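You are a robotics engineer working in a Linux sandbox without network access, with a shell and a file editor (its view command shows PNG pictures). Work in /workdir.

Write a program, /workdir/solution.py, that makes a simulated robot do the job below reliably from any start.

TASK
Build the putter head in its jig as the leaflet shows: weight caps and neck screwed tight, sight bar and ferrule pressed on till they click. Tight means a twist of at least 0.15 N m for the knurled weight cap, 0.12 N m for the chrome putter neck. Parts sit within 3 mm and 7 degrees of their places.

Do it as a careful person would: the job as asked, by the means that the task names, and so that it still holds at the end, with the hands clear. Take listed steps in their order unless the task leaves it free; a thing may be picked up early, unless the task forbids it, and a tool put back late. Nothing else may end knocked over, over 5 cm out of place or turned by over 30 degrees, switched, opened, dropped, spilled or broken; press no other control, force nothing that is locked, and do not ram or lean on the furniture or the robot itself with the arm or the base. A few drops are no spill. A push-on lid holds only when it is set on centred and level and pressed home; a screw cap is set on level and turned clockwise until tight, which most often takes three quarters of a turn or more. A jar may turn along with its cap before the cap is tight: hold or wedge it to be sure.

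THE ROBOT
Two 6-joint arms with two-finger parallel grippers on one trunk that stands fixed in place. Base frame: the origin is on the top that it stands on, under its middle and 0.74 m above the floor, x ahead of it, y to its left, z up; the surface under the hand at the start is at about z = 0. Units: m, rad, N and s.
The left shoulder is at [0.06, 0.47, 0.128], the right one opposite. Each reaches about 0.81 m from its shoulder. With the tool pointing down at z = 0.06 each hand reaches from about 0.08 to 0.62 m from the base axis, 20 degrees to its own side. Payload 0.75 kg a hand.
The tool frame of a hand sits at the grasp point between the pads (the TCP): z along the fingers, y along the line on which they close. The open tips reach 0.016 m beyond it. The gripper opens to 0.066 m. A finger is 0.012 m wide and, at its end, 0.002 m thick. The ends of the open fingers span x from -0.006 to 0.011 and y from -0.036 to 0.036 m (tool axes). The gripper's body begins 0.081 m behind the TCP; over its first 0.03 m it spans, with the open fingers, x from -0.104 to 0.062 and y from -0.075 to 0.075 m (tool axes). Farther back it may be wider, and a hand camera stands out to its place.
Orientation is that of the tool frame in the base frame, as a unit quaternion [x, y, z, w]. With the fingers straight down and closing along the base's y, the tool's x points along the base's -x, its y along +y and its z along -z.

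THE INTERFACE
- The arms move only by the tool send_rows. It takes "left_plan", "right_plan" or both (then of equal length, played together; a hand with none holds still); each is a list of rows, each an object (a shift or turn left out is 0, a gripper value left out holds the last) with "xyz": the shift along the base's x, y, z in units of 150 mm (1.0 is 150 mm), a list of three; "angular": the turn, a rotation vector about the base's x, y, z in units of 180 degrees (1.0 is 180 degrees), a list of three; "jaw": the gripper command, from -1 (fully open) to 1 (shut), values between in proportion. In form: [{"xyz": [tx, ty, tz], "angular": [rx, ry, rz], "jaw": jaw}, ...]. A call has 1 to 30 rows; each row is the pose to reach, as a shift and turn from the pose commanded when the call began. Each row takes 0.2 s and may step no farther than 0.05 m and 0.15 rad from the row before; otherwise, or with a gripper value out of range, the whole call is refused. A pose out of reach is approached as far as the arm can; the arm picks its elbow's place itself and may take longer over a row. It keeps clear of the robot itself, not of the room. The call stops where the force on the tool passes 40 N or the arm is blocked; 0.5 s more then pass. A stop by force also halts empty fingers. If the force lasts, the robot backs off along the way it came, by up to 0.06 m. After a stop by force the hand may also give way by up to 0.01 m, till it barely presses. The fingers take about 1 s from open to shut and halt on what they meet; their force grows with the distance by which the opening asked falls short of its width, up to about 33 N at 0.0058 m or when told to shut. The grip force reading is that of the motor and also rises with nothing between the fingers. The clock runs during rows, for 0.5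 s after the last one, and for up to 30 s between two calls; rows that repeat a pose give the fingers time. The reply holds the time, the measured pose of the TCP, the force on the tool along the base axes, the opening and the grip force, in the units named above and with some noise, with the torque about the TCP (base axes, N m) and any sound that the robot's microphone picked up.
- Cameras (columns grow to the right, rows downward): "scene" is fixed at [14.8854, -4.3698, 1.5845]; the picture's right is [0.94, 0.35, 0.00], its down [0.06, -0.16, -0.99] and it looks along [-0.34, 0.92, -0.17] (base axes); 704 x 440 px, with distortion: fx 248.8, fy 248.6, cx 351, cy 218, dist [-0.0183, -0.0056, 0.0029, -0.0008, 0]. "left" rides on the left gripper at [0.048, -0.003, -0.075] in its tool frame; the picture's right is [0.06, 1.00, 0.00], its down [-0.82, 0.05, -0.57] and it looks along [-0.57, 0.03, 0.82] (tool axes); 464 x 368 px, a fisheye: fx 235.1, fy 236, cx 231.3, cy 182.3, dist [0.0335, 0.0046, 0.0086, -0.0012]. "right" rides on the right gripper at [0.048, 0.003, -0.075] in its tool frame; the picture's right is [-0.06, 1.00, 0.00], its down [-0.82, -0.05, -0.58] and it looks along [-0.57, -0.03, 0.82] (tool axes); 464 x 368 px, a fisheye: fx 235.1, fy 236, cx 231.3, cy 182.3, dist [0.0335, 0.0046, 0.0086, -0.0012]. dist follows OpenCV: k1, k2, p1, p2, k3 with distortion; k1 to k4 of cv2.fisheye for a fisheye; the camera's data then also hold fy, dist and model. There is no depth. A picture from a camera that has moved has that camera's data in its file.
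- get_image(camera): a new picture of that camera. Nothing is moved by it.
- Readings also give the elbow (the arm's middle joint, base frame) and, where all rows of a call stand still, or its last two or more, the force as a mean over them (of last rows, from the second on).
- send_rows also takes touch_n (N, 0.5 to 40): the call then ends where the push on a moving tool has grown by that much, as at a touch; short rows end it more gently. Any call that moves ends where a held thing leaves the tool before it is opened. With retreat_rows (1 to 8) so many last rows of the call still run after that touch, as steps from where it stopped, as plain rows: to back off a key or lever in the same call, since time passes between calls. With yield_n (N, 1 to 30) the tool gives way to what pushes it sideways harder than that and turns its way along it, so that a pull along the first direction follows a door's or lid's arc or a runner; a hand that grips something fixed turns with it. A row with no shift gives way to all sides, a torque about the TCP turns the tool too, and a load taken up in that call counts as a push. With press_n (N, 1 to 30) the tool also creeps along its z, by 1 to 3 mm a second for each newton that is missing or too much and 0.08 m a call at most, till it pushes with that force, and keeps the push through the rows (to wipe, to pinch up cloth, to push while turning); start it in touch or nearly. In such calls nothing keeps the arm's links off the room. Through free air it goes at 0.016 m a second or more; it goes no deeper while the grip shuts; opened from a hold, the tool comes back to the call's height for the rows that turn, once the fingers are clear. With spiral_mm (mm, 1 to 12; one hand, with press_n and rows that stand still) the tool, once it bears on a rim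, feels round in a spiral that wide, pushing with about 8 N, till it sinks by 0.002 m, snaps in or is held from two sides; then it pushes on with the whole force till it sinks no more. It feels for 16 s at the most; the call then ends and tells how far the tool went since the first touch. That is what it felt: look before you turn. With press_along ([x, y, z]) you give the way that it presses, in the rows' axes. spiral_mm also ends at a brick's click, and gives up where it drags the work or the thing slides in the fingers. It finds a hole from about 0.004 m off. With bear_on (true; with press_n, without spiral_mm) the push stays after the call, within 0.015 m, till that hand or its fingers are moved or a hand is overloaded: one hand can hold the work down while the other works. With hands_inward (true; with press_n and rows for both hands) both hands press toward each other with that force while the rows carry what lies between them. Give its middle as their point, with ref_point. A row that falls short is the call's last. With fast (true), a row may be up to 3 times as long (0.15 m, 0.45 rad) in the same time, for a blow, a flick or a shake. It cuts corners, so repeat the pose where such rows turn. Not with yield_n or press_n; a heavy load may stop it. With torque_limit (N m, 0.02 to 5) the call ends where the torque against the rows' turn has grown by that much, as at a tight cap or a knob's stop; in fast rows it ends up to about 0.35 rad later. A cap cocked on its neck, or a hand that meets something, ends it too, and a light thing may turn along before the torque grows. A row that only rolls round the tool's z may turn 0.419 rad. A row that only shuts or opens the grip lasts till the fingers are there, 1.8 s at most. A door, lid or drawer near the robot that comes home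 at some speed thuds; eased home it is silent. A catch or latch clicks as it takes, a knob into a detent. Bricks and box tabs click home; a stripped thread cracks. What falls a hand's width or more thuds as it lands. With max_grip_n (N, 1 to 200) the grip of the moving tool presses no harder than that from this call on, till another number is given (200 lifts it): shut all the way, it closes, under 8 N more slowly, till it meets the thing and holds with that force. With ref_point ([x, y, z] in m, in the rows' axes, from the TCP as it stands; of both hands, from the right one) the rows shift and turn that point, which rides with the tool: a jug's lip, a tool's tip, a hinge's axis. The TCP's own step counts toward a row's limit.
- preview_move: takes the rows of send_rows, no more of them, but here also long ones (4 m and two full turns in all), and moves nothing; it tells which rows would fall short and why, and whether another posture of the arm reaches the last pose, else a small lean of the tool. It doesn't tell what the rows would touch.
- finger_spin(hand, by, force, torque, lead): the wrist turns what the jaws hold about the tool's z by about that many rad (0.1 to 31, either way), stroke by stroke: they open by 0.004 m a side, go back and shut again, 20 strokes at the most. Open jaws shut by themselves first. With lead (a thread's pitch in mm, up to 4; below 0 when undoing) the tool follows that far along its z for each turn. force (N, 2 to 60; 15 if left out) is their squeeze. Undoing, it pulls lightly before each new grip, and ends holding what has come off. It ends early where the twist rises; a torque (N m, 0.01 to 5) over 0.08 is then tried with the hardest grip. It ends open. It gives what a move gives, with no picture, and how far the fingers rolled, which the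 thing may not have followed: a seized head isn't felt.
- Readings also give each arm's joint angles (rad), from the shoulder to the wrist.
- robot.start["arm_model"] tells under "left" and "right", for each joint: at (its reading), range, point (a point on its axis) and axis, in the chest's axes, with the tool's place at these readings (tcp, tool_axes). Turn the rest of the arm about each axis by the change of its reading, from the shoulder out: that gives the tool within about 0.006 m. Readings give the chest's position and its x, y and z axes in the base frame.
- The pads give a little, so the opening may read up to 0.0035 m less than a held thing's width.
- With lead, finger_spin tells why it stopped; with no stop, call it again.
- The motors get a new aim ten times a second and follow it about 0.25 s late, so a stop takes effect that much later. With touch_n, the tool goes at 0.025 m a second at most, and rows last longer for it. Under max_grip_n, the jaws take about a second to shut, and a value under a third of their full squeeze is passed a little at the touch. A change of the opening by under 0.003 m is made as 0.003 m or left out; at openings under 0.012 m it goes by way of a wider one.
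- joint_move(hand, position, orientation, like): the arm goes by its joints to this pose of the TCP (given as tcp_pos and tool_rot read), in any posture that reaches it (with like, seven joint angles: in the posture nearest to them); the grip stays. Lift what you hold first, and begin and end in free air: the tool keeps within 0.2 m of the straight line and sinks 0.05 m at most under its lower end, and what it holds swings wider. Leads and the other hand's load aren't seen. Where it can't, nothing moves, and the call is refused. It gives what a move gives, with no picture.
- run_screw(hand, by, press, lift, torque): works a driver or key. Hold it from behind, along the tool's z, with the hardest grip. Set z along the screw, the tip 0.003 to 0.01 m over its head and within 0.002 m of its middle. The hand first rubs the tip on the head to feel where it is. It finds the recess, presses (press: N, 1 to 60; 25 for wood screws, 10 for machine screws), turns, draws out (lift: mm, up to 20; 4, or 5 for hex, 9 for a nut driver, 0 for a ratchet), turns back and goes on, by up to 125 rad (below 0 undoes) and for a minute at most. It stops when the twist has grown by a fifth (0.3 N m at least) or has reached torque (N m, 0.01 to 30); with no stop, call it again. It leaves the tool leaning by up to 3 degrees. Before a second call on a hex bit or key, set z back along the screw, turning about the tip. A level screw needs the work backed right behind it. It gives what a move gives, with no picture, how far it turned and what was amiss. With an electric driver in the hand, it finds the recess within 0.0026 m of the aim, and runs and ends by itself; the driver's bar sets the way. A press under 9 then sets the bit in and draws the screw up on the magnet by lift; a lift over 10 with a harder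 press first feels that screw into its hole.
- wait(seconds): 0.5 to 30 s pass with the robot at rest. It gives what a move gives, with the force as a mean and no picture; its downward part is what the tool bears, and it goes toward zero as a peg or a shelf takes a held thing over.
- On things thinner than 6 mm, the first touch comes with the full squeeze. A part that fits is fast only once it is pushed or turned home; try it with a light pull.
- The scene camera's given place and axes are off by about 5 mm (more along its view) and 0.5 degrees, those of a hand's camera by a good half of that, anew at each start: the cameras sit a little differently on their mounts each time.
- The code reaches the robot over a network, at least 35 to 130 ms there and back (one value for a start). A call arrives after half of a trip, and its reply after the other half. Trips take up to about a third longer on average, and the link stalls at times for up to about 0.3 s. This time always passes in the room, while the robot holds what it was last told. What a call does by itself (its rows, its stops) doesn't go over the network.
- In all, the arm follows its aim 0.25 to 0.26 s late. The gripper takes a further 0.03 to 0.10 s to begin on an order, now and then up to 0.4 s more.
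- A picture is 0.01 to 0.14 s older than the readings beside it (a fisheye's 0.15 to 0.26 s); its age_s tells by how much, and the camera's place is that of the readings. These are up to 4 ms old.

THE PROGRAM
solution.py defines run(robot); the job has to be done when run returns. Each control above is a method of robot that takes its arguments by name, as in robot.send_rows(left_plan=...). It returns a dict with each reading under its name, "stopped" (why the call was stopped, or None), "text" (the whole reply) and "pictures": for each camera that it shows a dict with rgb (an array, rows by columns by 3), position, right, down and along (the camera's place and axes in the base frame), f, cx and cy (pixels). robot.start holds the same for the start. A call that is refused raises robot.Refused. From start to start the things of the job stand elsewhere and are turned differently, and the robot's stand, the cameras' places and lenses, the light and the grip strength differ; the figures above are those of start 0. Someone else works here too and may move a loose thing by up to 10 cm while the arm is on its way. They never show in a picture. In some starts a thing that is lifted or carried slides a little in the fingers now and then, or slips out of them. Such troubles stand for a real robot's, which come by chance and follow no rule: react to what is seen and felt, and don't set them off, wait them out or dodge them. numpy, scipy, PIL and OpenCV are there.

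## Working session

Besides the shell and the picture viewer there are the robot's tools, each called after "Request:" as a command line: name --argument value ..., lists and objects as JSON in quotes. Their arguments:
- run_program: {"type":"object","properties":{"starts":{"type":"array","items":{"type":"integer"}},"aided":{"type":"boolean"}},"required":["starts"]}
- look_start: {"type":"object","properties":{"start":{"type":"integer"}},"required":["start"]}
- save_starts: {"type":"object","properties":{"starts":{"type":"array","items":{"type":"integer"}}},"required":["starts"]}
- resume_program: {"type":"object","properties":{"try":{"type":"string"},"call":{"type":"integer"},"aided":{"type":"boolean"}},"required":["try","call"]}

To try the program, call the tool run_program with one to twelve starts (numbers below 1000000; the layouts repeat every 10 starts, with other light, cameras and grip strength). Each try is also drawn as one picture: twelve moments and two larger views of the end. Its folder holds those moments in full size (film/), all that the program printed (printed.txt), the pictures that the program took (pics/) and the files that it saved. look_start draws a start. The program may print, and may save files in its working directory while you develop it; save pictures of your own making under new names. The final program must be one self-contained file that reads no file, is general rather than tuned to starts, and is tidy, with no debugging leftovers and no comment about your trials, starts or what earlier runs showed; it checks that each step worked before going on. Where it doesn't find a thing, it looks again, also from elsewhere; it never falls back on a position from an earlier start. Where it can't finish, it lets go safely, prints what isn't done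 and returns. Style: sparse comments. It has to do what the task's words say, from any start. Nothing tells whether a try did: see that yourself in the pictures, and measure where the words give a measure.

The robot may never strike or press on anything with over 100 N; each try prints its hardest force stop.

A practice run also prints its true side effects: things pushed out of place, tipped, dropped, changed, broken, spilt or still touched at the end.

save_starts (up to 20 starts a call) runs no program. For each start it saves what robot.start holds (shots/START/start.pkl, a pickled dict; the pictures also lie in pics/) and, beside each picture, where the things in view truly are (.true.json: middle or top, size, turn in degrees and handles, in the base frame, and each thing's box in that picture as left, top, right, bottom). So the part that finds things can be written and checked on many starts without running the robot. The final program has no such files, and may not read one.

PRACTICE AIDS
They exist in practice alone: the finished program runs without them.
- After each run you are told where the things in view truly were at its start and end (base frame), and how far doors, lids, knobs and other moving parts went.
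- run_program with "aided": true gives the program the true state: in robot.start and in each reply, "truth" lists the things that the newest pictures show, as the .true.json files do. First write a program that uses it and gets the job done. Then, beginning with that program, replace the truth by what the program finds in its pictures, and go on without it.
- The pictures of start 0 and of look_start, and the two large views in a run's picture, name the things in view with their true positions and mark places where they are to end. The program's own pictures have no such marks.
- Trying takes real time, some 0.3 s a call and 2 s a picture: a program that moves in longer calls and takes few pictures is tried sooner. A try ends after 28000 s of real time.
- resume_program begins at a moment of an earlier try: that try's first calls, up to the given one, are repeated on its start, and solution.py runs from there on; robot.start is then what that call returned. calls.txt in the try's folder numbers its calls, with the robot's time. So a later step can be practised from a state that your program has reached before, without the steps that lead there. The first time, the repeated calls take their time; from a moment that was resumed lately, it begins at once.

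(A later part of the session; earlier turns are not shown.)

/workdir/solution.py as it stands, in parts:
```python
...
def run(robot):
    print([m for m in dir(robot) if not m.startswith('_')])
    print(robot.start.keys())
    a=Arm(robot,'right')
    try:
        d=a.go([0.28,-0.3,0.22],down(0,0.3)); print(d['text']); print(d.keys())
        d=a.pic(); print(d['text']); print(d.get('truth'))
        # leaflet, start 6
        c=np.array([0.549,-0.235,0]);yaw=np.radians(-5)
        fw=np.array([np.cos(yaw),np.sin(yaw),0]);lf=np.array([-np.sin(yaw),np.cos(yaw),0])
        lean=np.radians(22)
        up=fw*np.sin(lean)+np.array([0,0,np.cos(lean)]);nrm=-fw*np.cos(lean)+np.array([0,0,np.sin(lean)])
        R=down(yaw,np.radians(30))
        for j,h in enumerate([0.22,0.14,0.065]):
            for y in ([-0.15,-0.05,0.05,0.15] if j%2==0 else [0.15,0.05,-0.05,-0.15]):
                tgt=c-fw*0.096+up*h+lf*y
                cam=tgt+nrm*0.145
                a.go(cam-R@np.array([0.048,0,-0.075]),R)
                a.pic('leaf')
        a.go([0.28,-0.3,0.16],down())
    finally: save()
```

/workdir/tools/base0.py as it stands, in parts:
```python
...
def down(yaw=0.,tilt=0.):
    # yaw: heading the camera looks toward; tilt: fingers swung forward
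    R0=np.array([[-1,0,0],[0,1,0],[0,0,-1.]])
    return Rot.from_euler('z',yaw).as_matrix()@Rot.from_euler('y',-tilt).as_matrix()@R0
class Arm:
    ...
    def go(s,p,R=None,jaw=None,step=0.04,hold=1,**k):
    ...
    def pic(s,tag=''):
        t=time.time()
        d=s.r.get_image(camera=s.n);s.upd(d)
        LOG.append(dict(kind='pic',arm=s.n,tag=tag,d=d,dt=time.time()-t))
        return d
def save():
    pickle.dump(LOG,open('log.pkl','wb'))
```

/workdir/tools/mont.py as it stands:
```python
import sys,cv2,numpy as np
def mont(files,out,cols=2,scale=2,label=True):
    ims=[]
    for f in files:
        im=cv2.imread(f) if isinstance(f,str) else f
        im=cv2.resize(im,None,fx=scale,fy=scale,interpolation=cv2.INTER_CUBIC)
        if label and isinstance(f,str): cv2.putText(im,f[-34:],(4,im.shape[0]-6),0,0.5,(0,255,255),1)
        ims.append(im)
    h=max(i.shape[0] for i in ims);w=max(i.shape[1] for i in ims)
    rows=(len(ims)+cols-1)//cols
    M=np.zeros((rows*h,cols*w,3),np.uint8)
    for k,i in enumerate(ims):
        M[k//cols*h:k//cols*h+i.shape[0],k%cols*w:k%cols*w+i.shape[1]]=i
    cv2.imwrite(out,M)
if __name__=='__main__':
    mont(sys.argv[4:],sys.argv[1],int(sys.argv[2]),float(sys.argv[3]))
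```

Request:
run_program --starts '[6]' --aided true

```text
start 6: the program crashed; ended at 1 s after 2 calls; force stops 0; side effects: none; picture: runs/004_start6/film.png
truly, at the start (base frame, m): black putter frame middle [0.166, 0.026, 0.018], turned -75.0 degrees; orange face insert middle [0.138, 0.183, 0.02], turned -81.0 degrees; blue damper block middle [0.367, -0.302, 0.015], turned -84.0 degrees; brass weight ring middle [0.244, -0.28, 0.012], turned -84.0 degrees; red weight ring middle [0.256, -0.399, 0.012], turned -84.0 degrees; brass weight ring middle [0.25, -0.339, 0.012], turned -84.0 degrees; red weight ring middle [0.262, -0.459, 0.012], turned -84.0 degrees; white crown plate middle [0.222, 0.197, 0.02], turned -81.0 degrees; knurled weight cap middle [0.304, -0.274, 0.014], turned -84.0 degrees; knurled weight cap middle [0.31, -0.333, 0.014], turned -84.0 degrees; red sight bar middle [0.378, -0.407, 0.013], turned 6.0 degrees; chrome putter neck middle [0.316, -0.393, 0.039], turned -84.0 degrees; black ferrule middle [0.322, -0.453, 0.016], turned -84.0 degrees; wooden peg board middle [0.31, -0.363, 0.008], turned -84.0 degrees; leaflet middle [0.549, -0.235, 0.133], turned -95.0 degrees; wooden plate rest middle [0.212, 0.195, 0.008], turned -81.0 degrees
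truly, at the end (base frame, m): black putter frame middle [0.166, 0.026, 0.018], turned -75.0 degrees; orange face insert middle [0.138, 0.183, 0.02], turned -81.0 degrees; blue damper block middle [0.367, -0.302, 0.015], turned -84.0 degrees; brass weight ring middle [0.244, -0.28, 0.012], turned -84.0 degrees; red weight ring middle [0.256, -0.399, 0.012], turned -84.0 degrees; brass weight ring middle [0.25, -0.339, 0.012], turned -84.0 degrees; red weight ring middle [0.262, -0.459, 0.012], turned -84.0 degrees; white crown plate middle [0.222, 0.197, 0.02], turned -81.0 degrees; knurled weight cap middle [0.304, -0.274, 0.014], turned -84.0 degrees; knurled weight cap middle [0.31, -0.333, 0.014], turned -84.0 degrees; red sight bar middle [0.378, -0.407, 0.013], turned 6.0 degrees; chrome putter neck middle [0.316, -0.393, 0.039], turned -84.0 degrees; black ferrule middle [0.322, -0.453, 0.016], turned -84.0 degrees; wooden peg board middle [0.31, -0.363, 0.008], turned -84.0 degrees; leaflet middle [0.549, -0.235, 0.133], turned -95.0 degrees; wooden plate rest middle [0.212, 0.195, 0.008], turned -81.0 degrees
ct_keys(['stopped', 'text', 'time', 'left_tcp_pos', 'left_tool_rot', 'left_ft_force', 'left_wrist_torque', 'left_gripper_width', 'left_gripper_force', 'left_joint angles', 'left_elbow', 'right_tcp_pos', 'right_tool_rot', 'right_ft_force', 'right_wrist_torque', 'right_gripper_width', 'right_gripper_force', 'right_joint angles', 'right_elbow', 'chest position', 'chest axes', 'head pan, tilt', 'truth', 'pictures', 'arm_model'])
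right cmd [ 0.28 -0.3   0.22] err mm [-0.8  1.   2.8] deg [ 0.18 -0.06  0.37] f [ 1.6 -0.9  3.2] None [] 0.87
time: 1.4
left_tcp_pos: [0.3958, 0.4687, 0.2598]
left_tool_rot: [0.0, 1.0, 0.001, -0.01]
left_ft_force: [1.7, 0.0, 1.4]
left_wrist_torque: [-0.09, 0.03, -0.01]
left_gripper_width: 0.066
left_gripper_force: 0.1
left_joint angles: [0.005, -0.061, 0.0, 1.539, -0.002, 1.684, 0.003]
left_elbow: [0.101, 0.4699, 0.4309]
right_tcp_pos: [0.2792, -0.299, 0.2228]
right_tool_rot: [-0.003, 0.989, 0.002, 0.15]
right_ft_force: [1.6, -0.9, 3.2]
right_wrist_torque: [-0.09, 0.09, 0.01]
right_gripper_width: 0.066
right_gripper_force: 0.0
right_joint angles: [0.815, -0.415, 0.0, 2.03, -0.22, 1.319, 0.841]
right_elbow: [0.0141, -0.518, 0.4268]
right joints allow a turn about the tool's z of: [2.094, -3.84]
chest position: [0.0, -0.0001, 0.1279]
chest axes: [[1.0, 0.0, 0.0], [0.0, 1.0, 0.0], [0.0, 0.0, 1.0]]
head pan, tilt: [-0.401, 1.187]
dict_keys(['stopped', 'text', 'time', 'left_tcp_pos', 'left_tool_rot', 'left_ft_force', 'left_wrist_torque', 'left_gripper_width', 'left_gripper_force', 'left_joint angles', 'left_elbow', 'right_tcp_pos', 'right_tool_rot', 'right_ft_force', 'right_wrist_torque', 'right_gripper_width', 'right_gripper_force', 'right_joint angles', 'right_elbow', "right joints allow a turn about the tool's z of", 'chest position', 'chest axes', 'head pan, tilt', 'truth', 'pictures'])
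Traceback (most recent call last):
  File "solution.py", line 42, in run
    d=a.pic(); print(d['text']); print(d.get('truth'))
  File "solution.py", line 31, in pic
    d=s.r.get_image(camera=s.n);s.upd(d)
                                ~~~~~^^^
  File "solution.py", line 12, in upd
    s.d=d;s.p=np.array(d[s.n+'_tcp_pos']);s.R=Rot.from_quat(d[s.n+'_tool_rot']).as_matrix()
                       ~^^^^^^^^^^^^^^^^
KeyError: 'right_tcp_pos'
```

```bash
cd /workdir; sed -i 's/d=s.r.get_image(camera=s.n);s.upd(d)/d=s.r.get_image(camera=s.n)/; s/LOG.append(dict(kind=.pic.,arm=s.n,tag=tag,d=d,/LOG.append(dict(kind="pic",arm=s.n,tag=tag,d=d,p=s.p,R=s.R,q=s.q,w=s.d[s.n+"_gripper_width"],/' tools/base0.py solution.py
python3 - <<'E'
s=open('/workdir/solution.py').read()
s=s.replace("    print([m for m in dir(robot) if not m.startswith('_')])\n    print(robot.start.keys())\n","").replace("; print(d['text']); print(d.keys())","").replace("print(d['text']); print(d.get('truth'))","print(d.keys(),d['text'])")
open('/workdir/solution.py','w').write(s)
E
head -c 600 runs/004_start6/printed.txt; ls -R runs/004_start6 | head -40
```

```text
['Refused', 'start']
dict_keys(['stopped', 'text', 'time', 'left_tcp_pos', 'left_tool_rot', 'left_ft_force', 'left_wrist_torque', 'left_gripper_width', 'left_gripper_force', 'left_joint angles', 'left_elbow', 'right_tcp_pos', 'right_tool_rot', 'right_ft_force', 'right_wrist_torque', 'right_gripper_width', 'right_gripper_force', 'right_joint angles', 'right_elbow', 'chest position', 'chest axes', 'head pan, tilt', 'truth', 'pictures', 'arm_model'])
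right cmd [ 0.28 -0.3   0.22] err mm [-0.8  1.   2.8] deg [ 0.18 -0.06  0.37] f [ 1.6 -0.9  3.2] None [] 0.87
time: 1.4
left_tcp_pos: [0.3958, 0.468runs/004_start6:
calls.txt
film
film.png
log.pkl
pics
printed.txt
solution.py

runs/004_start6/film:
00_0s.png
01_0s.png
02_0s.png
03_0s.png
04_0s.png
05_0s.png
06_1s.png
07_1s.png
08_1s.png
09_1s.png
10_1s.png
11_1s.png

runs/004_start6/pics:
000_left.json
000_left.png
000_right.json
000_right.png
000_scene.json
000_scene.png
002_right.json
002_right.png
```

Request:
run_program --starts '[6]'

```text
start 6: the program ran to its end; ended at 22 s after 27 calls; force stops 0; side effects: none; picture: runs/005_start6/film.png
truly, at the start (base frame, m): black putter frame middle [0.166, 0.026, 0.018], turned -75.0 degrees; orange face insert middle [0.138, 0.183, 0.02], turned -81.0 degrees; blue damper block middle [0.367, -0.302, 0.015], turned -84.0 degrees; brass weight ring middle [0.244, -0.28, 0.012], turned -84.0 degrees; red weight ring middle [0.256, -0.399, 0.012], turned -84.0 degrees; brass weight ring middle [0.25, -0.339, 0.012], turned -84.0 degrees; red weight ring middle [0.262, -0.459, 0.012], turned -84.0 degrees; white crown plate middle [0.222, 0.197, 0.02], turned -81.0 degrees; knurled weight cap middle [0.304, -0.274, 0.014], turned -84.0 degrees; knurled weight cap middle [0.31, -0.333, 0.014], turned -84.0 degrees; red sight bar middle [0.378, -0.407, 0.013], turned 6.0 degrees; chrome putter neck middle [0.316, -0.393, 0.039], turned -84.0 degrees; black ferrule middle [0.322, -0.453, 0.016], turned -84.0 degrees; wooden peg board middle [0.31, -0.363, 0.008], turned -84.0 degrees; leaflet middle [0.549, -0.235, 0.133], turned -95.0 degrees; wooden plate rest middle [0.212, 0.195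, 0.008], turned -81.0 degrees
truly, at the end (base frame, m): black putter frame middle [0.166, 0.026, 0.018], turned -75.0 degrees; orange face insert middle [0.138, 0.183, 0.02], turned -81.0 degrees; blue damper block middle [0.367, -0.302, 0.015], turned -84.0 degrees; brass weight ring middle [0.244, -0.28, 0.012], turned -84.0 degrees; red weight ring middle [0.256, -0.399, 0.012], turned -84.0 degrees; brass weight ring middle [0.25, -0.339, 0.012], turned -84.0 degrees; red weight ring middle [0.262, -0.459, 0.012], turned -84.0 degrees; white crown plate middle [0.222, 0.197, 0.02], turned -81.0 degrees; knurled weight cap middle [0.304, -0.274, 0.014], turned -84.0 degrees; knurled weight cap middle [0.31, -0.333, 0.014], turned -84.0 degrees; red sight bar middle [0.378, -0.407, 0.013], turned 6.0 degrees; chrome putter neck middle [0.316, -0.393, 0.039], turned -84.0 degrees; black ferrule middle [0.322, -0.453, 0.016], turned -84.0 degrees; wooden peg board middle [0.31, -0.363, 0.008], turned -84.0 degrees; leaflet middle [0.549, -0.235, 0.133], turned -95.0 degrees; wooden plate rest middle [0.212, 0.195, 0.008], turned -81.0 degrees
right cmd [ 0.28 -0.3   0.22] err mm [-0.8  1.   2.8] deg [ 0.18 -0.06  0.37] f [ 1.6 -0.9  3.2] None [] 0.72
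dict_keys(['stopped', 'text', 'taken', 'pictures']) taken
right cmd [ 0.4672 -0.3784  0.2173] err mm [-4.6 -0.1 -6. ] deg [0.   0.79 0.25] f [-6.7 -0.9 -2.4] None [] 1.02
right cmd [ 0.4759 -0.2788  0.2173] err mm [-3.6 -2.7 -5.5] deg [-0.31  0.69  0.52] f [-5.6 -4.2 -2.6] None [] 0.75
right cmd [ 0.4847 -0.1792  0.2173] err mm [-2.5 -0.8 -8.8] deg [-0.56  0.7   0.57] f [-7.2 -5.6 -2.8] None [] 0.72
right cmd [ 0.4934 -0.0796  0.2173] err mm [-1.  -0.1 -8.7] deg [-0.79  0.57  0.51] f [ -8.3 -10.4  -4. ] None [] 0.8
right cmd [ 0.4635 -0.0769  0.1432] err mm [  0.8  -0.7 -18. ] deg [-1.44  0.96  0.33] f [ 8.2  9.4 -0.1] None [] 0.72
right cmd [ 0.4548 -0.1766  0.1432] err mm [ -1.4   1.3 -12.2] deg [-0.71  0.82 -0.18] f [6.6 6.7 0.2] None [] 0.77
right cmd [ 0.4461 -0.2762  0.1432] err mm [-1.9  0.4 -8.2] deg [-0.42  0.55  0.01] f [ 5.5  4.2 -0.2] None [] 0.79
right cmd [ 0.4374 -0.3758  0.1432] err mm [-1.2 -0.2 -5.6] deg [-0.08  0.65  0.1 ] f [ 5.6  2.4 -0.4] None [] 0.78
right cmd [ 0.4094 -0.3734  0.0736] err mm [-0.3 -1.7  2.3] deg [ 0.27 -0.31 -0.03] f [ 1.6 -0.7  3.2] None [] 0.64
right cmd [ 0.4181 -0.2737  0.0736] err mm [-4.7 -4.3 -3.3] deg [-0.35  0.33  0.16] f [-4.6 -3.7  0.4] None [] 0.74
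right cmd [ 0.4268 -0.1741  0.0736] err mm [-3.9 -5.3 -3.7] deg [-0.75  0.21  0.29] f [-4.2 -5.9  0.1] None [] 0.75
right cmd [ 0.4355 -0.0745  0.0736] err mm [-2.6 -5.1 -6.8] deg [-0.66  0.09 -0.04] f [-5.  -7.2  0.3] None [] 0.81
right cmd [ 0.28 -0.3   0.16] err mm [-0.7  1.9 -1.3] deg [-0.11  0.   -0.23] f [4.1 3.9 0.5] None [] 1.3
```

```bash
cd /workdir; python3 - <<'E'
import sys,glob,cv2
sys.path.insert(0,'tools')
from mont import mont
f=sorted(glob.glob('runs/005_start6/pics/0*_right.png'))[2:]
o=f[0:4][::-1]+f[4:8]+f[8:12][::-1]
mont([cv2.rotate(cv2.imread(x),cv2.ROTATE_180)[120:368,82:382] for x in o],'view/a.png',4,1.7)
E
```

```text
(no output)
```

View /workdir/view/a.png

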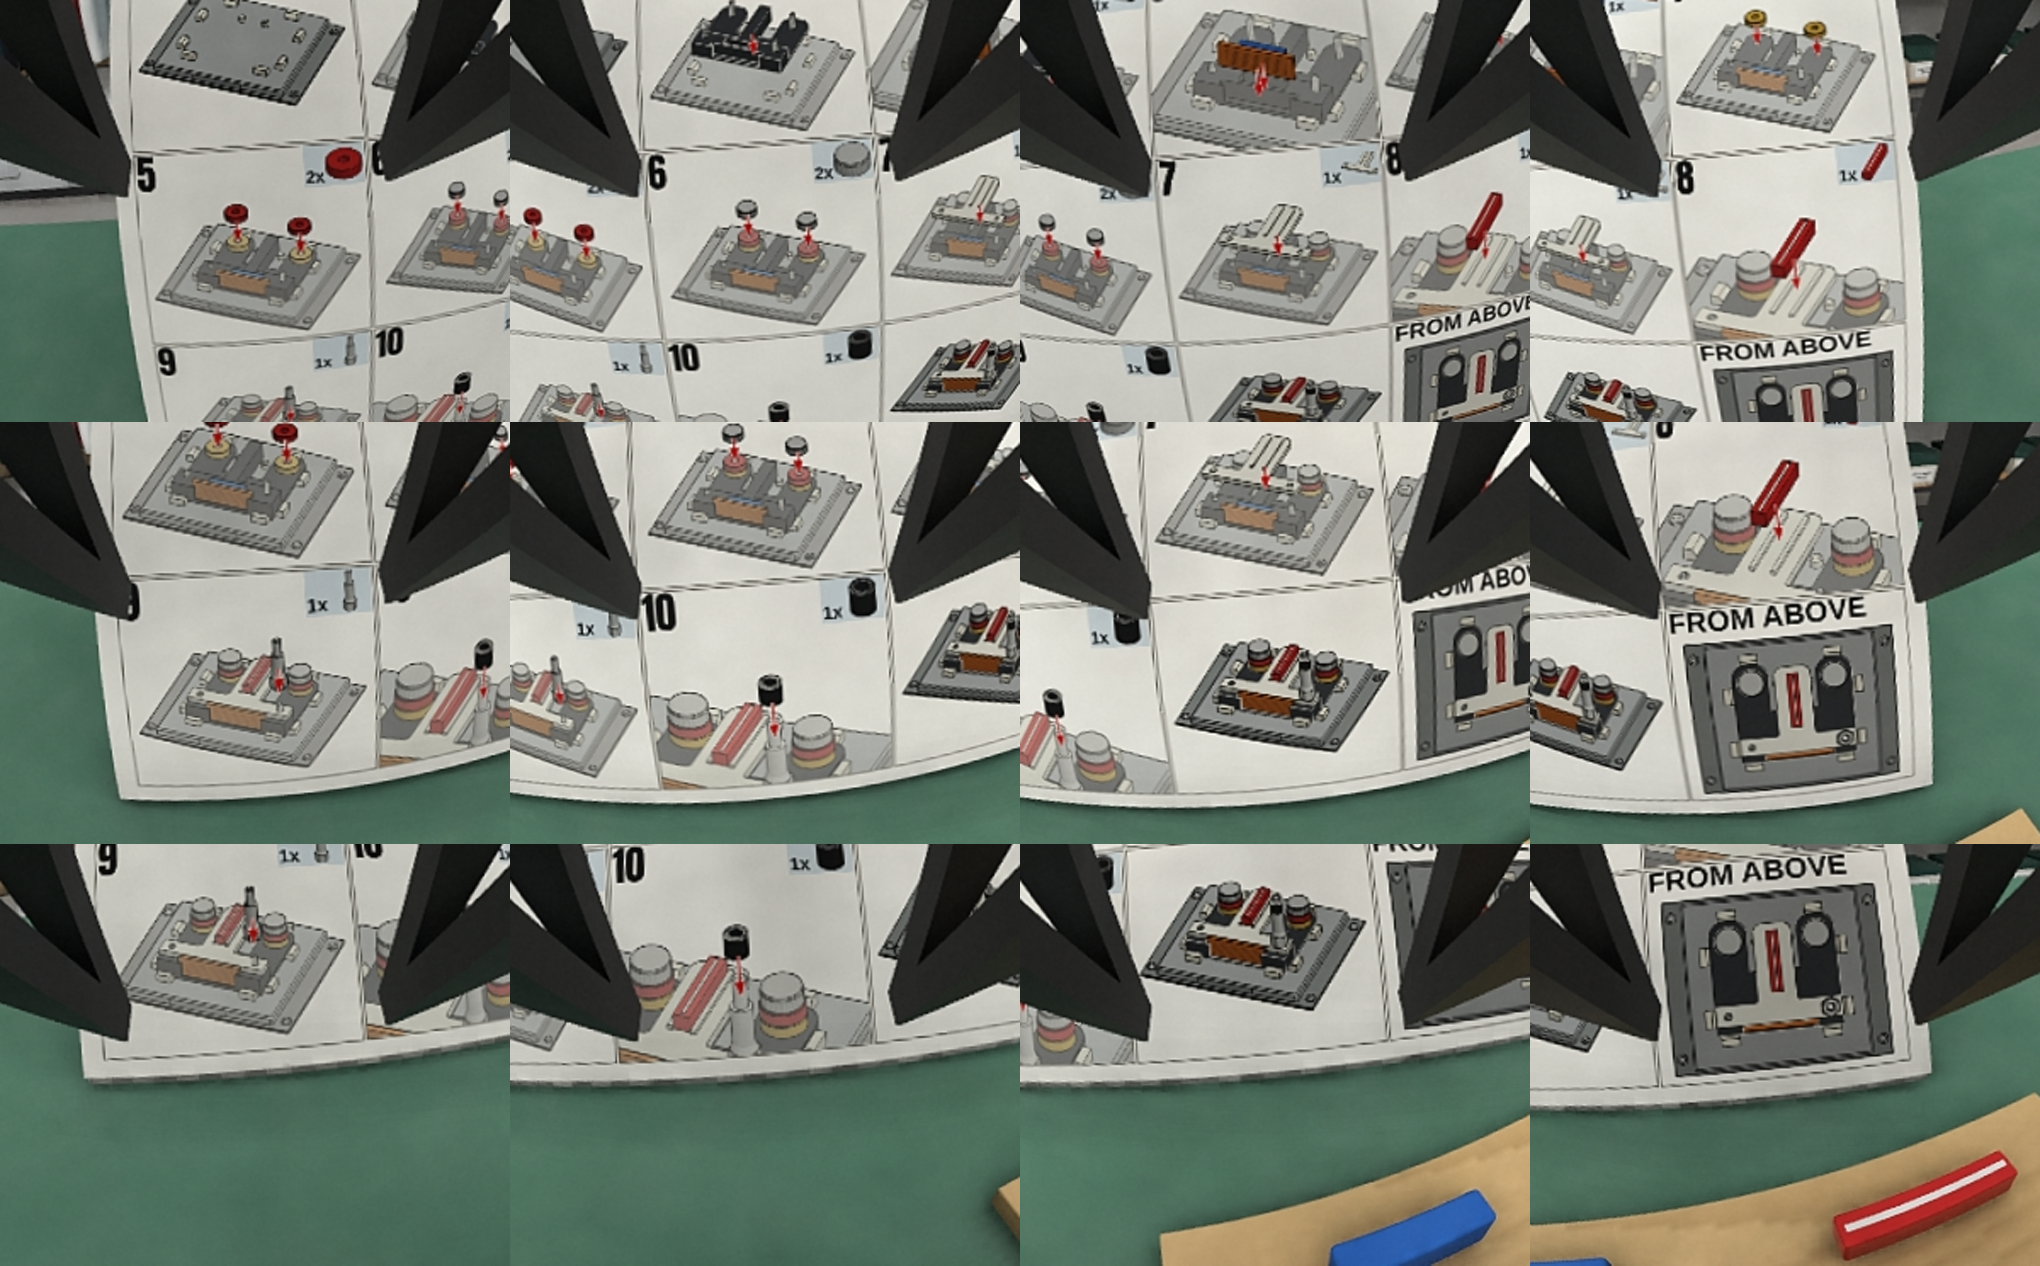

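```bash
cd /workdir
cat tools/base0.py > solution.py; cat >> solution.py <<'E'
def look(a,t,yaw,tilt,dist,off=0.25):
    R=down(np.radians(yaw),np.radians(tilt))
    al=R@np.array([-0.57,0,0.82]);dn=R@np.array([-0.82,0,-0.57])
    v=al-off*dn;v/=np.linalg.norm(v)
    cam=np.array(t)-v*dist
    p=cam-R@np.array([0.048,0,-0.075])
    a.go(p,R,hold=2);a.pic()
def run(robot):
    a=Arm(robot,'right');b=Arm(robot,'left')
    try:
        J=[0.28,-0.15,0.012];F=[0.166,0.026,0.018];B=[0.31,-0.363,0.01];P=[0.212,0.195,0.015]
        for y,t,d in [(0,-20,0.26),(0,-20,0.19),(70,-15,0.19),(140,-10,0.19),(60,20,0.18),(-30,15,0.18)]: look(a,J,y,t,d)
        for y,t,d in [(15,-20,0.22),(15,-20,0.16),(60,-10,0.16),(105,-15,0.16),(170,-15,0.16),(105,25,0.15),(15,25,0.15)]: look(a,F,y,t,d)
        a.go([0.28,-0.3,0.2],down())
        for y,t,d in [(0,-20,0.28),(0,-20,0.21),(70,-15,0.21),(-70,-15,0.21),(0,20,0.19),(60,20,0.19)]: look(a,B,y,t,d)
        a.go([0.28,-0.3,0.2],down())
        look(a,[0.316,-0.393,0.039],0,25,0.15);look(a,[0.316,-0.42,0.02],-40,25,0.15);look(a,[0.27,-0.3,0.01],0,0,0.13);look(a,[0.37,-0.35,0.01],0,0,0.17)
        a.go([0.28,-0.3,0.2],down())
        for y,t,d in [(9,-20,0.24),(9,-20,0.17),(-80,-15,0.17),(-150,-15,0.17),(-80,25,0.16),(9,20,0.18)]: look(b,P,y,t,d)
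        for y,t,d in [(9,-20,0.14),(-80,0,0.14),(-40,20,0.14)]: look(b,[0.138,0.183,0.02],y,t,d)
        for y,t,d in [(-75,-20,0.16),(-140,0,0.16),(-165,-10,0.16),(-75,25,0.15)]: look(b,F,y,t,d)
    finally: save()
E
```

```text
(no output)
```

Request:
run_program --starts '[6]'

```text
start 6: the program ran to its end; ended at 105 s after 75 calls; force stops 0; side effects: none; picture: runs/006_start6/film.png
truly, at the start (base frame, m): black putter frame middle [0.166, 0.026, 0.018], turned -75.0 degrees; orange face insert middle [0.138, 0.183, 0.02], turned -81.0 degrees; blue damper block middle [0.367, -0.302, 0.015], turned -84.0 degrees; brass weight ring middle [0.244, -0.28, 0.012], turned -84.0 degrees; red weight ring middle [0.256, -0.399, 0.012], turned -84.0 degrees; brass weight ring middle [0.25, -0.339, 0.012], turned -84.0 degrees; red weight ring middle [0.262, -0.459, 0.012], turned -84.0 degrees; white crown plate middle [0.222, 0.197, 0.02], turned -81.0 degrees; knurled weight cap middle [0.304, -0.274, 0.014], turned -84.0 degrees; knurled weight cap middle [0.31, -0.333, 0.014], turned -84.0 degrees; red sight bar middle [0.378, -0.407, 0.013], turned 6.0 degrees; chrome putter neck middle [0.316, -0.393, 0.039], turned -84.0 degrees; black ferrule middle [0.322, -0.453, 0.016], turned -84.0 degrees; wooden peg board middle [0.31, -0.363, 0.008], turned -84.0 degrees; leaflet middle [0.549, -0.235, 0.133], turned -95.0 degrees; wooden plate rest middle [0.212, 0.195, 0.008], turned -81.0 degrees
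truly, at the end (base frame, m): black putter frame middle [0.166, 0.026, 0.018], turned -75.0 degrees; orange face insert middle [0.138, 0.183, 0.02], turned -81.0 degrees; blue damper block middle [0.367, -0.302, 0.015], turned -84.0 degrees; brass weight ring middle [0.244, -0.28, 0.012], turned -84.0 degrees; red weight ring middle [0.256, -0.399, 0.012], turned -84.0 degrees; brass weight ring middle [0.25, -0.339, 0.012], turned -84.0 degrees; red weight ring middle [0.262, -0.459, 0.012], turned -84.0 degrees; white crown plate middle [0.222, 0.197, 0.02], turned -81.0 degrees; knurled weight cap middle [0.304, -0.274, 0.014], turned -84.0 degrees; knurled weight cap middle [0.31, -0.333, 0.014], turned -84.0 degrees; red sight bar middle [0.378, -0.407, 0.013], turned 6.0 degrees; chrome putter neck middle [0.316, -0.393, 0.039], turned -84.0 degrees; black ferrule middle [0.322, -0.453, 0.016], turned -84.0 degrees; wooden plate rest middle [0.212, 0.195, 0.008], turned -81.0 degrees; wooden peg board middle [0.31, -0.363, 0.008], turned -84.0 degrees; leaflet middle [0.549, -0.235, 0.133], turned -95.0 degrees
g [ 0.32  1.13 -1.04] f [5.2 2.7 0.8] None [] 1.72
right cmd [ 0.312  -0.3685  0.1341] err mm [-0.5  0.7 -1.2] deg [-0.83  0.14  0.34] f [ 4.8  1.  -0.3] None [] 2.79
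right cmd [ 0.2567 -0.363   0.0998] err mm [-0.2 -1.   1.2] deg [ 0.12  0.08 -0.68] f [4.3 2.6 1.2] None [] 1.88
right cmd [ 0.2833 -0.4092  0.0998] err mm [-5.   0.5 -1.5] deg [0.56 0.9  0.14] f [-5.   0.7 -1.7] None [] 1.62
right cmd [ 0.28 -0.3   0.2 ] err mm [-1.9 -2.4 -2.2] deg [-0.11  0.11  0.23] f [-2.9 -4.2 -3.7] None [] 1.58
right cmd [ 0.2837 -0.393   0.0959] err mm [-0.6  0.5  0.6] deg [0.1  0.04 0.61] f [4.3 2.7 0.8] None [] 1.37
right cmd [ 0.2913 -0.3993  0.0769] err mm [-3.9 -3.5 -0.9] deg [-0.37  0.29 -0.13] f [-2.4 -3.9  0. ] None [] 1.23
right cmd [ 0.2719 -0.3     0.0566] err mm [-2.7 -4.2 -0.6] deg [ 0.    0.   -0.46] f [-3.6 -3.1  0.1] None [] 1.46
right cmd [ 0.3577 -0.35    0.094 ] err mm [-3.7 -0.7 -2.6] deg [ 0.    0.34 -0.11] f [-5.6 -1.2 -0.9] None [] 0.98
right cmd [ 0.28 -0.3   0.2 ] err mm [-1.2 -1.1 -7.5] deg [-0.69  0.92  0.  ] f [ 0.7 -0.1 -2.8] None [] 0.98
left cmd [0.228  0.1975 0.1681] err mm [-2.   5.2  0.7] deg [ 1.36 -0.38 -0.15] f [-3.6  6.4 -1.3] None [] 1.61
left cmd [0.229  0.1977 0.0981] err mm [0.  1.5 4.5] deg [ 0.87 -1.1   0.07] f [ 1.  -0.9  2.6] None [] 0.77
left cmd [0.2137 0.1853 0.0993] err mm [ 0.8  1.3 -1.4] deg [0.1  0.15 0.75] f [ 3.5 -5.  -0.2] None [] 2.05
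left cmd [0.2035 0.1901 0.0993] err mm [ 0.1  0.9 -1. ] deg [0.4  1.42 0.62] f [ 1.3 -5.7 -0.3] None [] 1.71
left cmd [0.2052 0.2338 0.0789] err mm [-2.  -0.1  1.9] deg [-0.18  0.25 -0.92] f [ 2.7 -4.4 -0.3] None [] 1.83
left cmd [0.1658 0.1877 0.0973] err mm [0.8 6.3 0.3] deg [ 1.41 -0.93 -0.03] f [-0.1  6.  -1.6] None [] 2.06
left cmd [0.1554 0.1857 0.0731] err mm [-4.4  4.5  0.7] deg [ 1.15 -0.85 -0.22] f [-3.5  4.3 -0.5] None [] 1.31
left cmd [0.1377 0.1846 0.0759] err mm [0.8 1.6 0.3] deg [0.07 0.09 0.71] f [ 2.1 -4.9 -1.2] None [] 2.14
left cmd [0.1222 0.1963 0.072 ] err mm [0.6 1.3 1.8] deg [ 0.03 -0.72  0.05] f [ 1.1 -4.7 -0.3] None [] 1.28
left cmd [0.1705 0.0093 0.0911] err mm [-3.   3.1 -2.6] deg [ 0.46 -0.03  0.  ] f [-3.9 12.4 -0.9] None [] 1.55
left cmd [0.1727 0.0316 0.0926] err mm [-1.9  1.4 -8.2] deg [1.23 1.3  0.13] f [  1.8 -10.1  -0.1] None [] 1.77
left cmd [0.1618 0.0249 0.093 ] err mm [ 1.1  4.9 -2.8] deg [1.   1.45 0.45] f [-1.   6.2 -1.6] None [] 1.06
left cmd [0.1576 0.0572 0.0749] err mm [ 1.4  2.3 -4.5] deg [0.62 0.09 0.06] f [ 3.1 -7.7 -1.4] None [] 2.26
```

```bash
cd /workdir; python3 - <<'E'
import sys,glob,cv2
sys.path.insert(0,'tools')
from mont import mont
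f=sorted(glob.glob('runs/006_start6/pics/0*.png'))[3:]
print([x[-13:-4] for x in f])
def c(x): 
    im=cv2.imread(x)[:250]; cv2.putText(im,x[-13:-4],(180,245),0,0.4,(0,255,255),1); return im
mont([c(x) for x in f[:13]],'view/a.png',4,1.1)
mont([c(x) for x in f[13:]],'view/b.png',4,1.1)
E
```

```text
['002_right', '004_right', '007_right', '009_right', '012_right', '014_right', '017_right', '019_right', '021_right', '024_right', '026_right', '029_right', '031_right', '035_right', '037_right', '040_right', '042_right', '045_right', '047_right', '051_right', '053_right', '056_right', '058_right', '/062_left', '/064_left', '/066_left', '/069_left', '/071_left', '/074_left', '/076_left', '/079_left', '/081_left', '/083_left', '/086_left', '/088_left', '/091_left']
```

View /workdir/view/a.png

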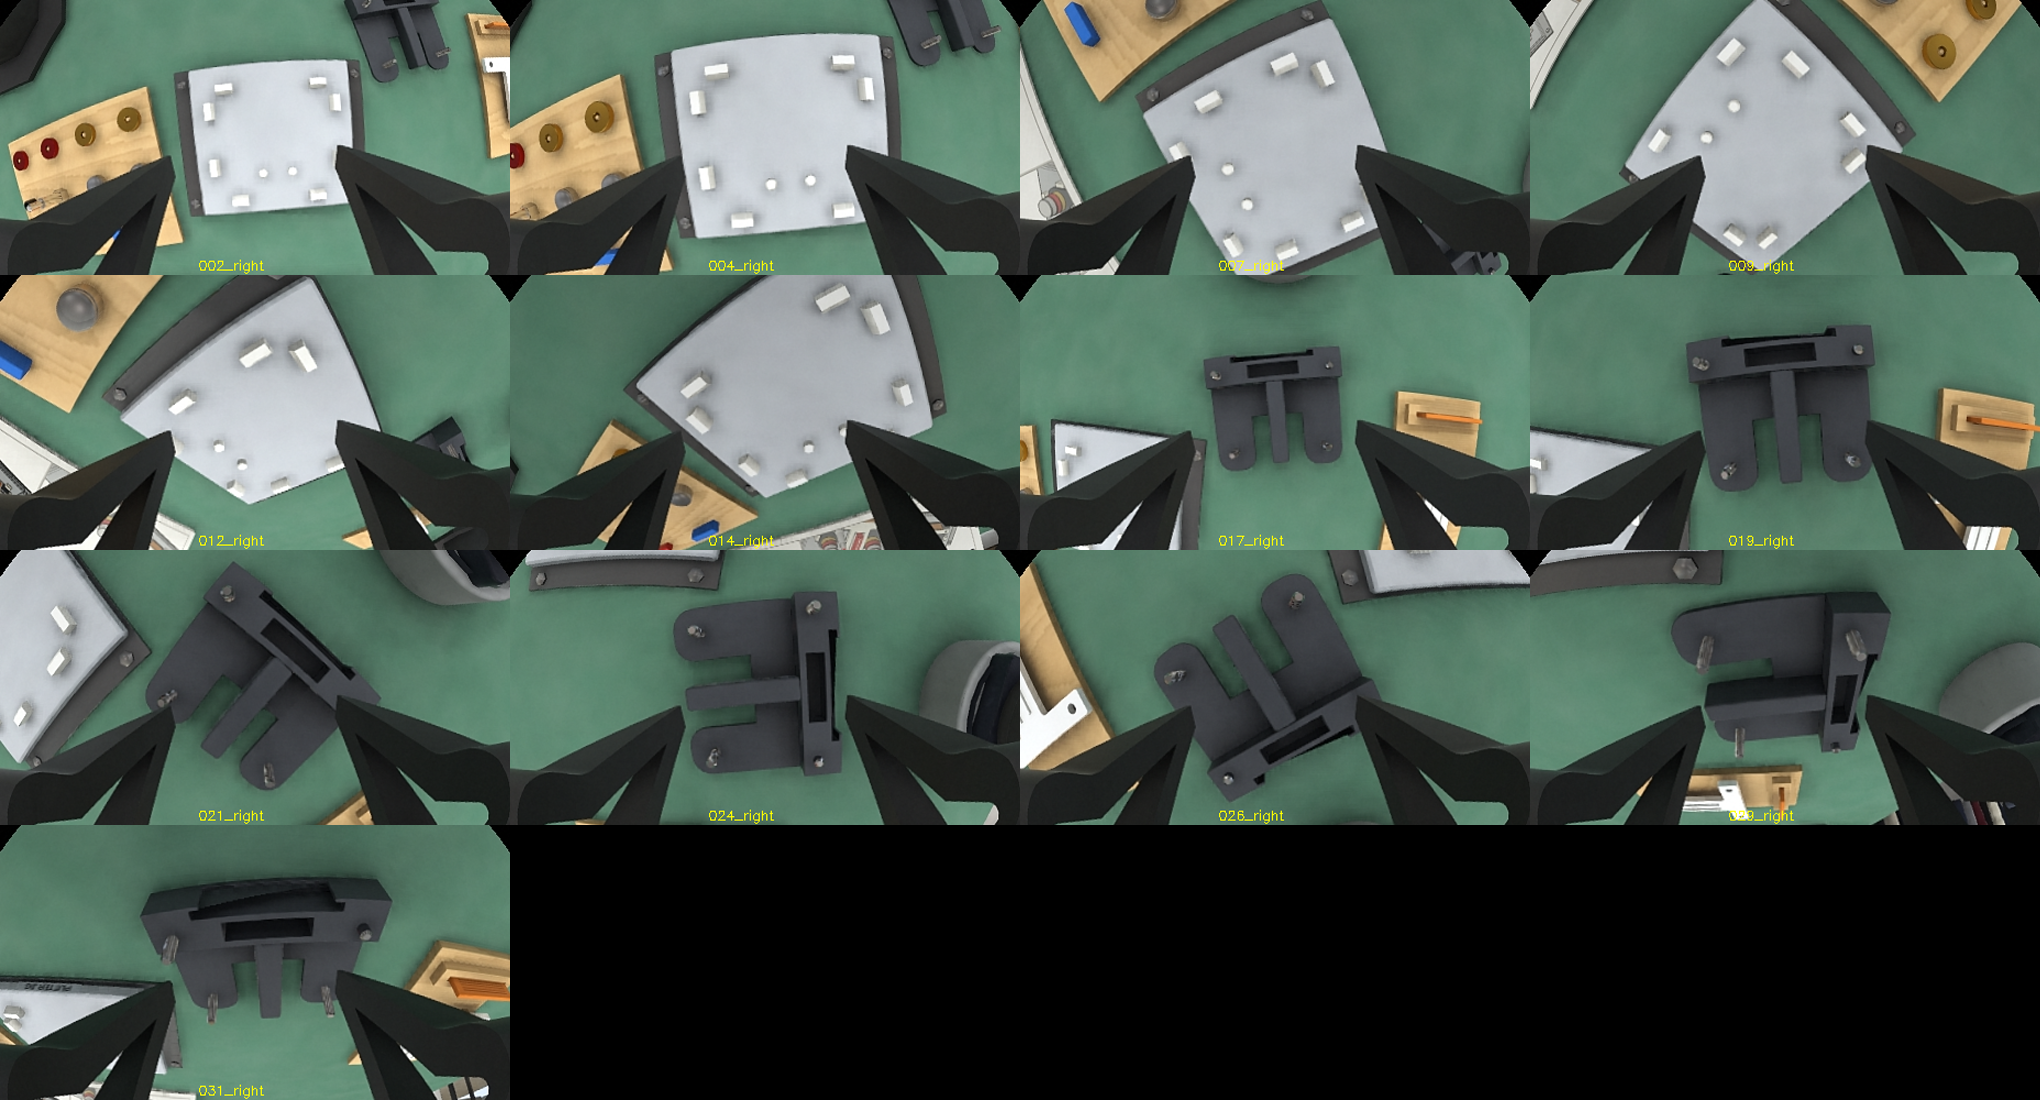

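View /workdir/view/b.png

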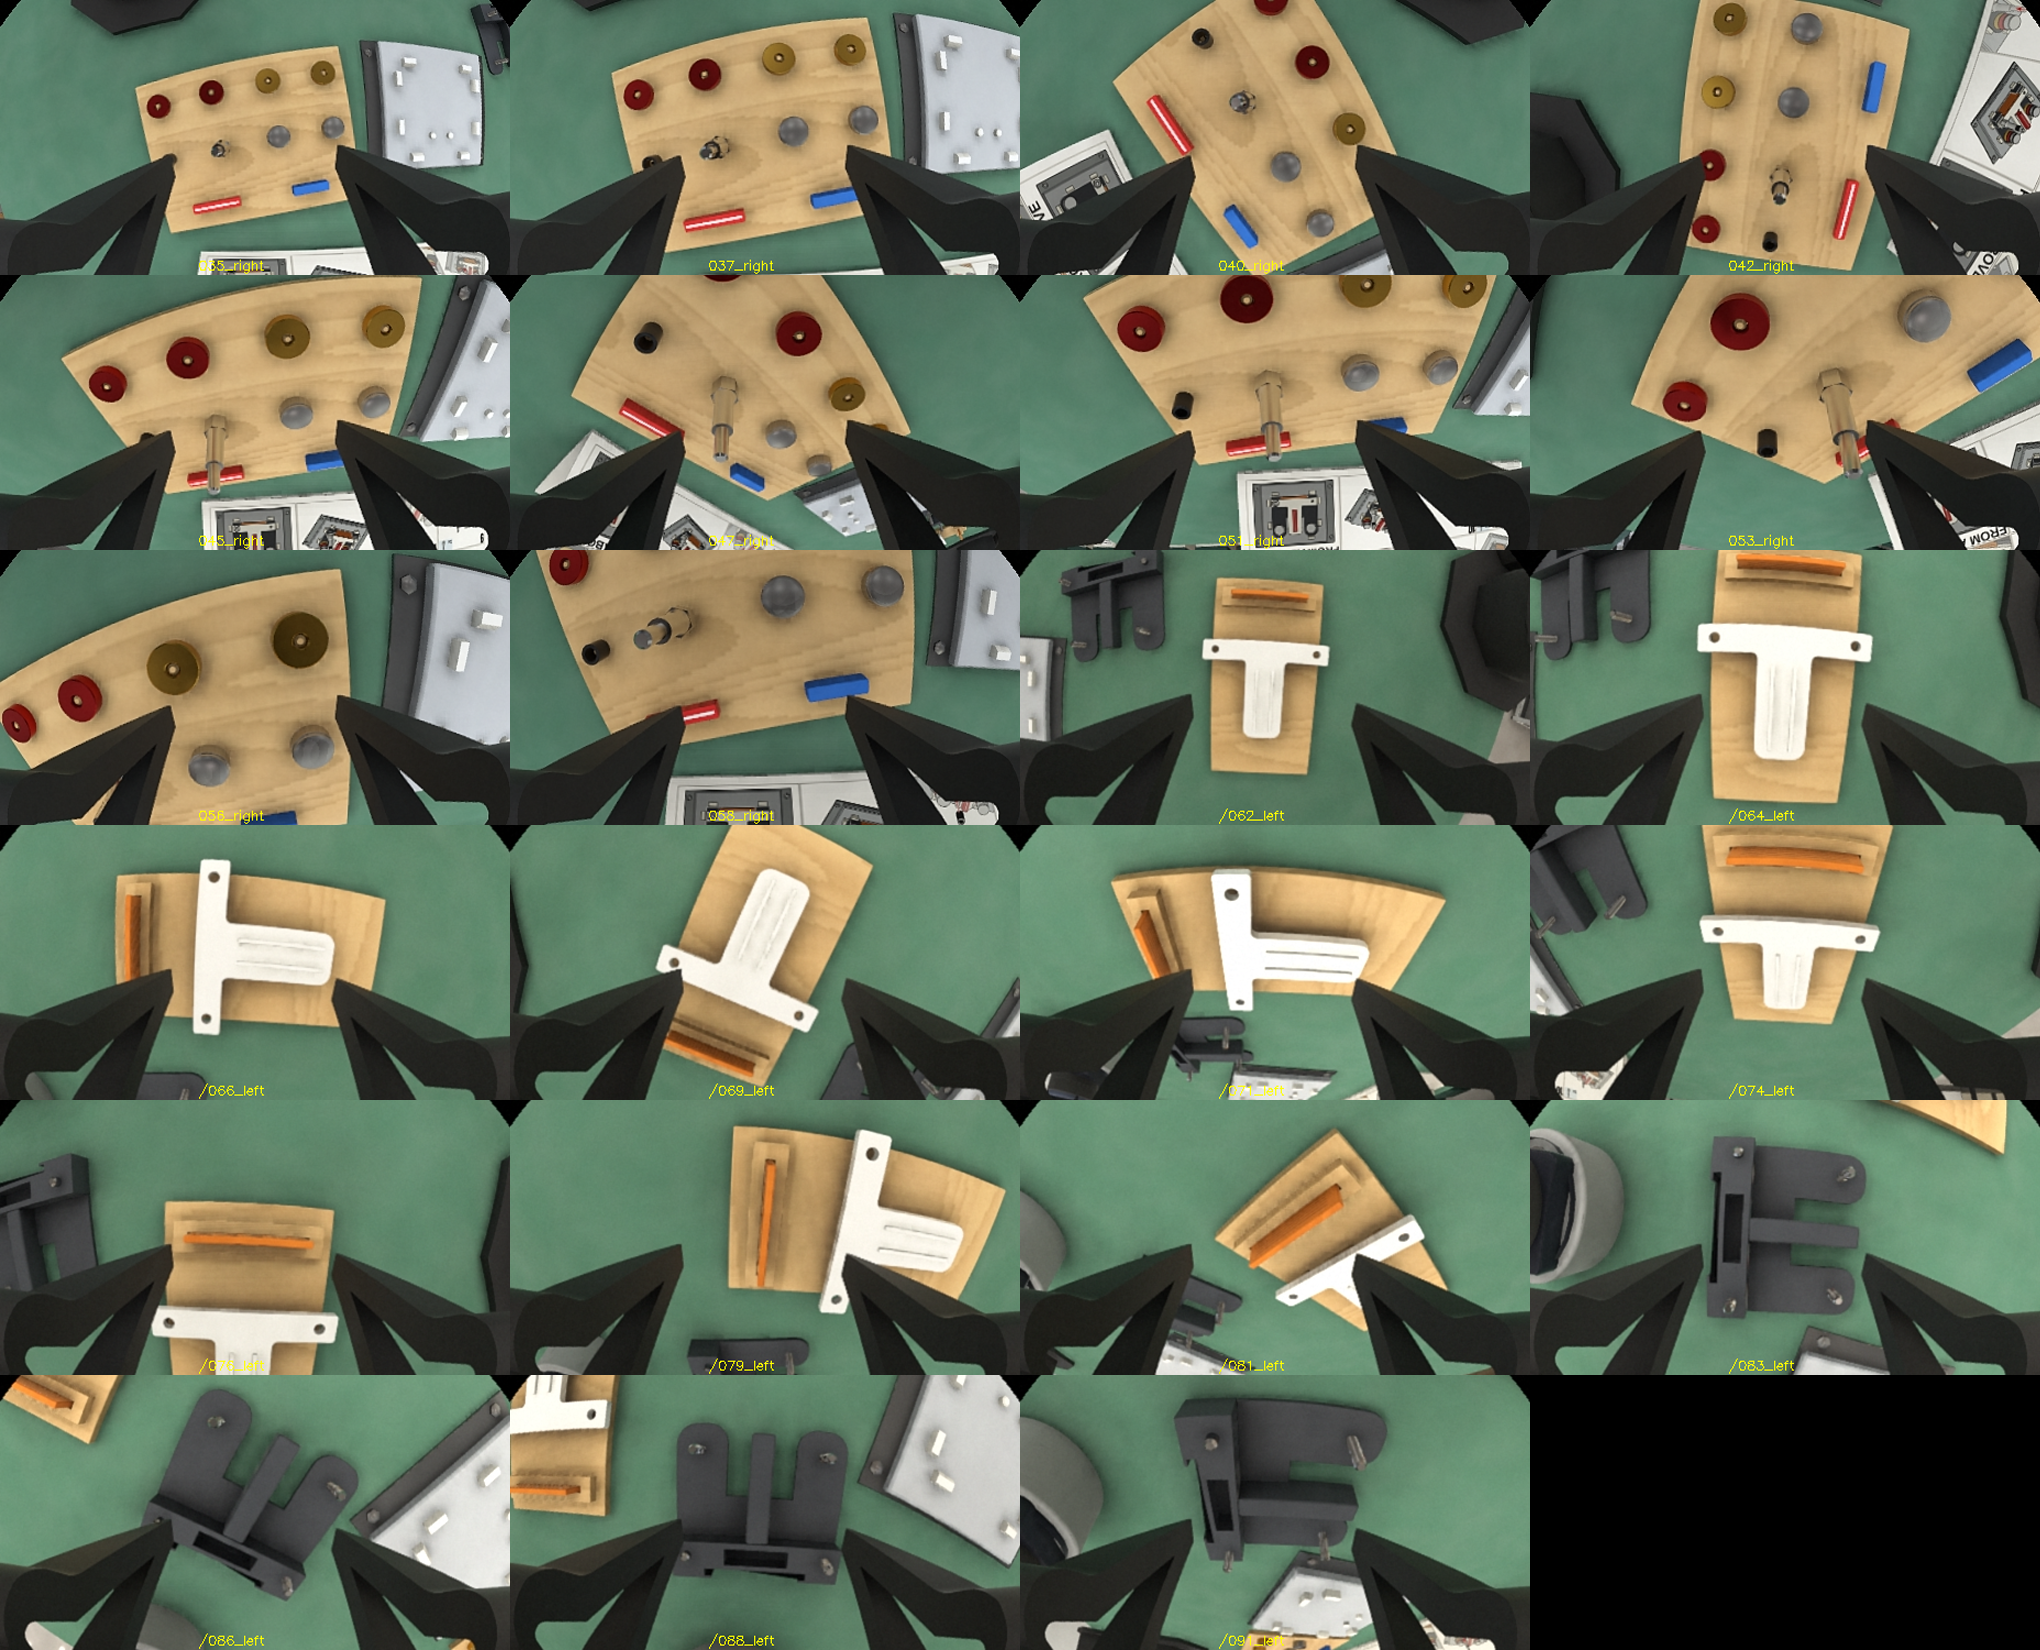

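```bash
cd /workdir; cat > tools/crop.py <<'E'
import sys,cv2,numpy as np
sys.path.insert(0,'/workdir/tools')
from mont import mont
def crop(f,x0,y0,x1,y1,s,g=1.0):
    im=cv2.imread(f)[y0:y1,x0:x1].astype(np.float32)/255
    im=cv2.resize(im,None,fx=s,fy=s,interpolation=cv2.INTER_CUBIC).clip(0,1)**g
    return (im*255).astype(np.uint8)
E
python3 - <<'E'
import sys;sys.path.insert(0,'/workdir/tools')
from crop import *
d='/workdir/runs/006_start6/pics/'
mont([crop(d+'031_right.png',120,35,370,200,4,0.55),crop(d+'029_right.png',110,25,360,200,4,0.55),crop(d+'024_right.png',110,30,360,215,4,0.55),crop(d+'091_left.png',120,10,370,195,4,0.55)],'/workdir/view/a.png',2,1)
mont([crop(d+'012_right.png',80,0,330,200,4,2),crop(d+'071_left.png',80,25,330,200,4,1.8),crop(d+'053_right.png',150,0,400,200,4,1),crop(d+'081_left.png',150,15,400,200,4,1.2)],'/workdir/view/b.png',2,1)
E
```

```text
(no output)
```

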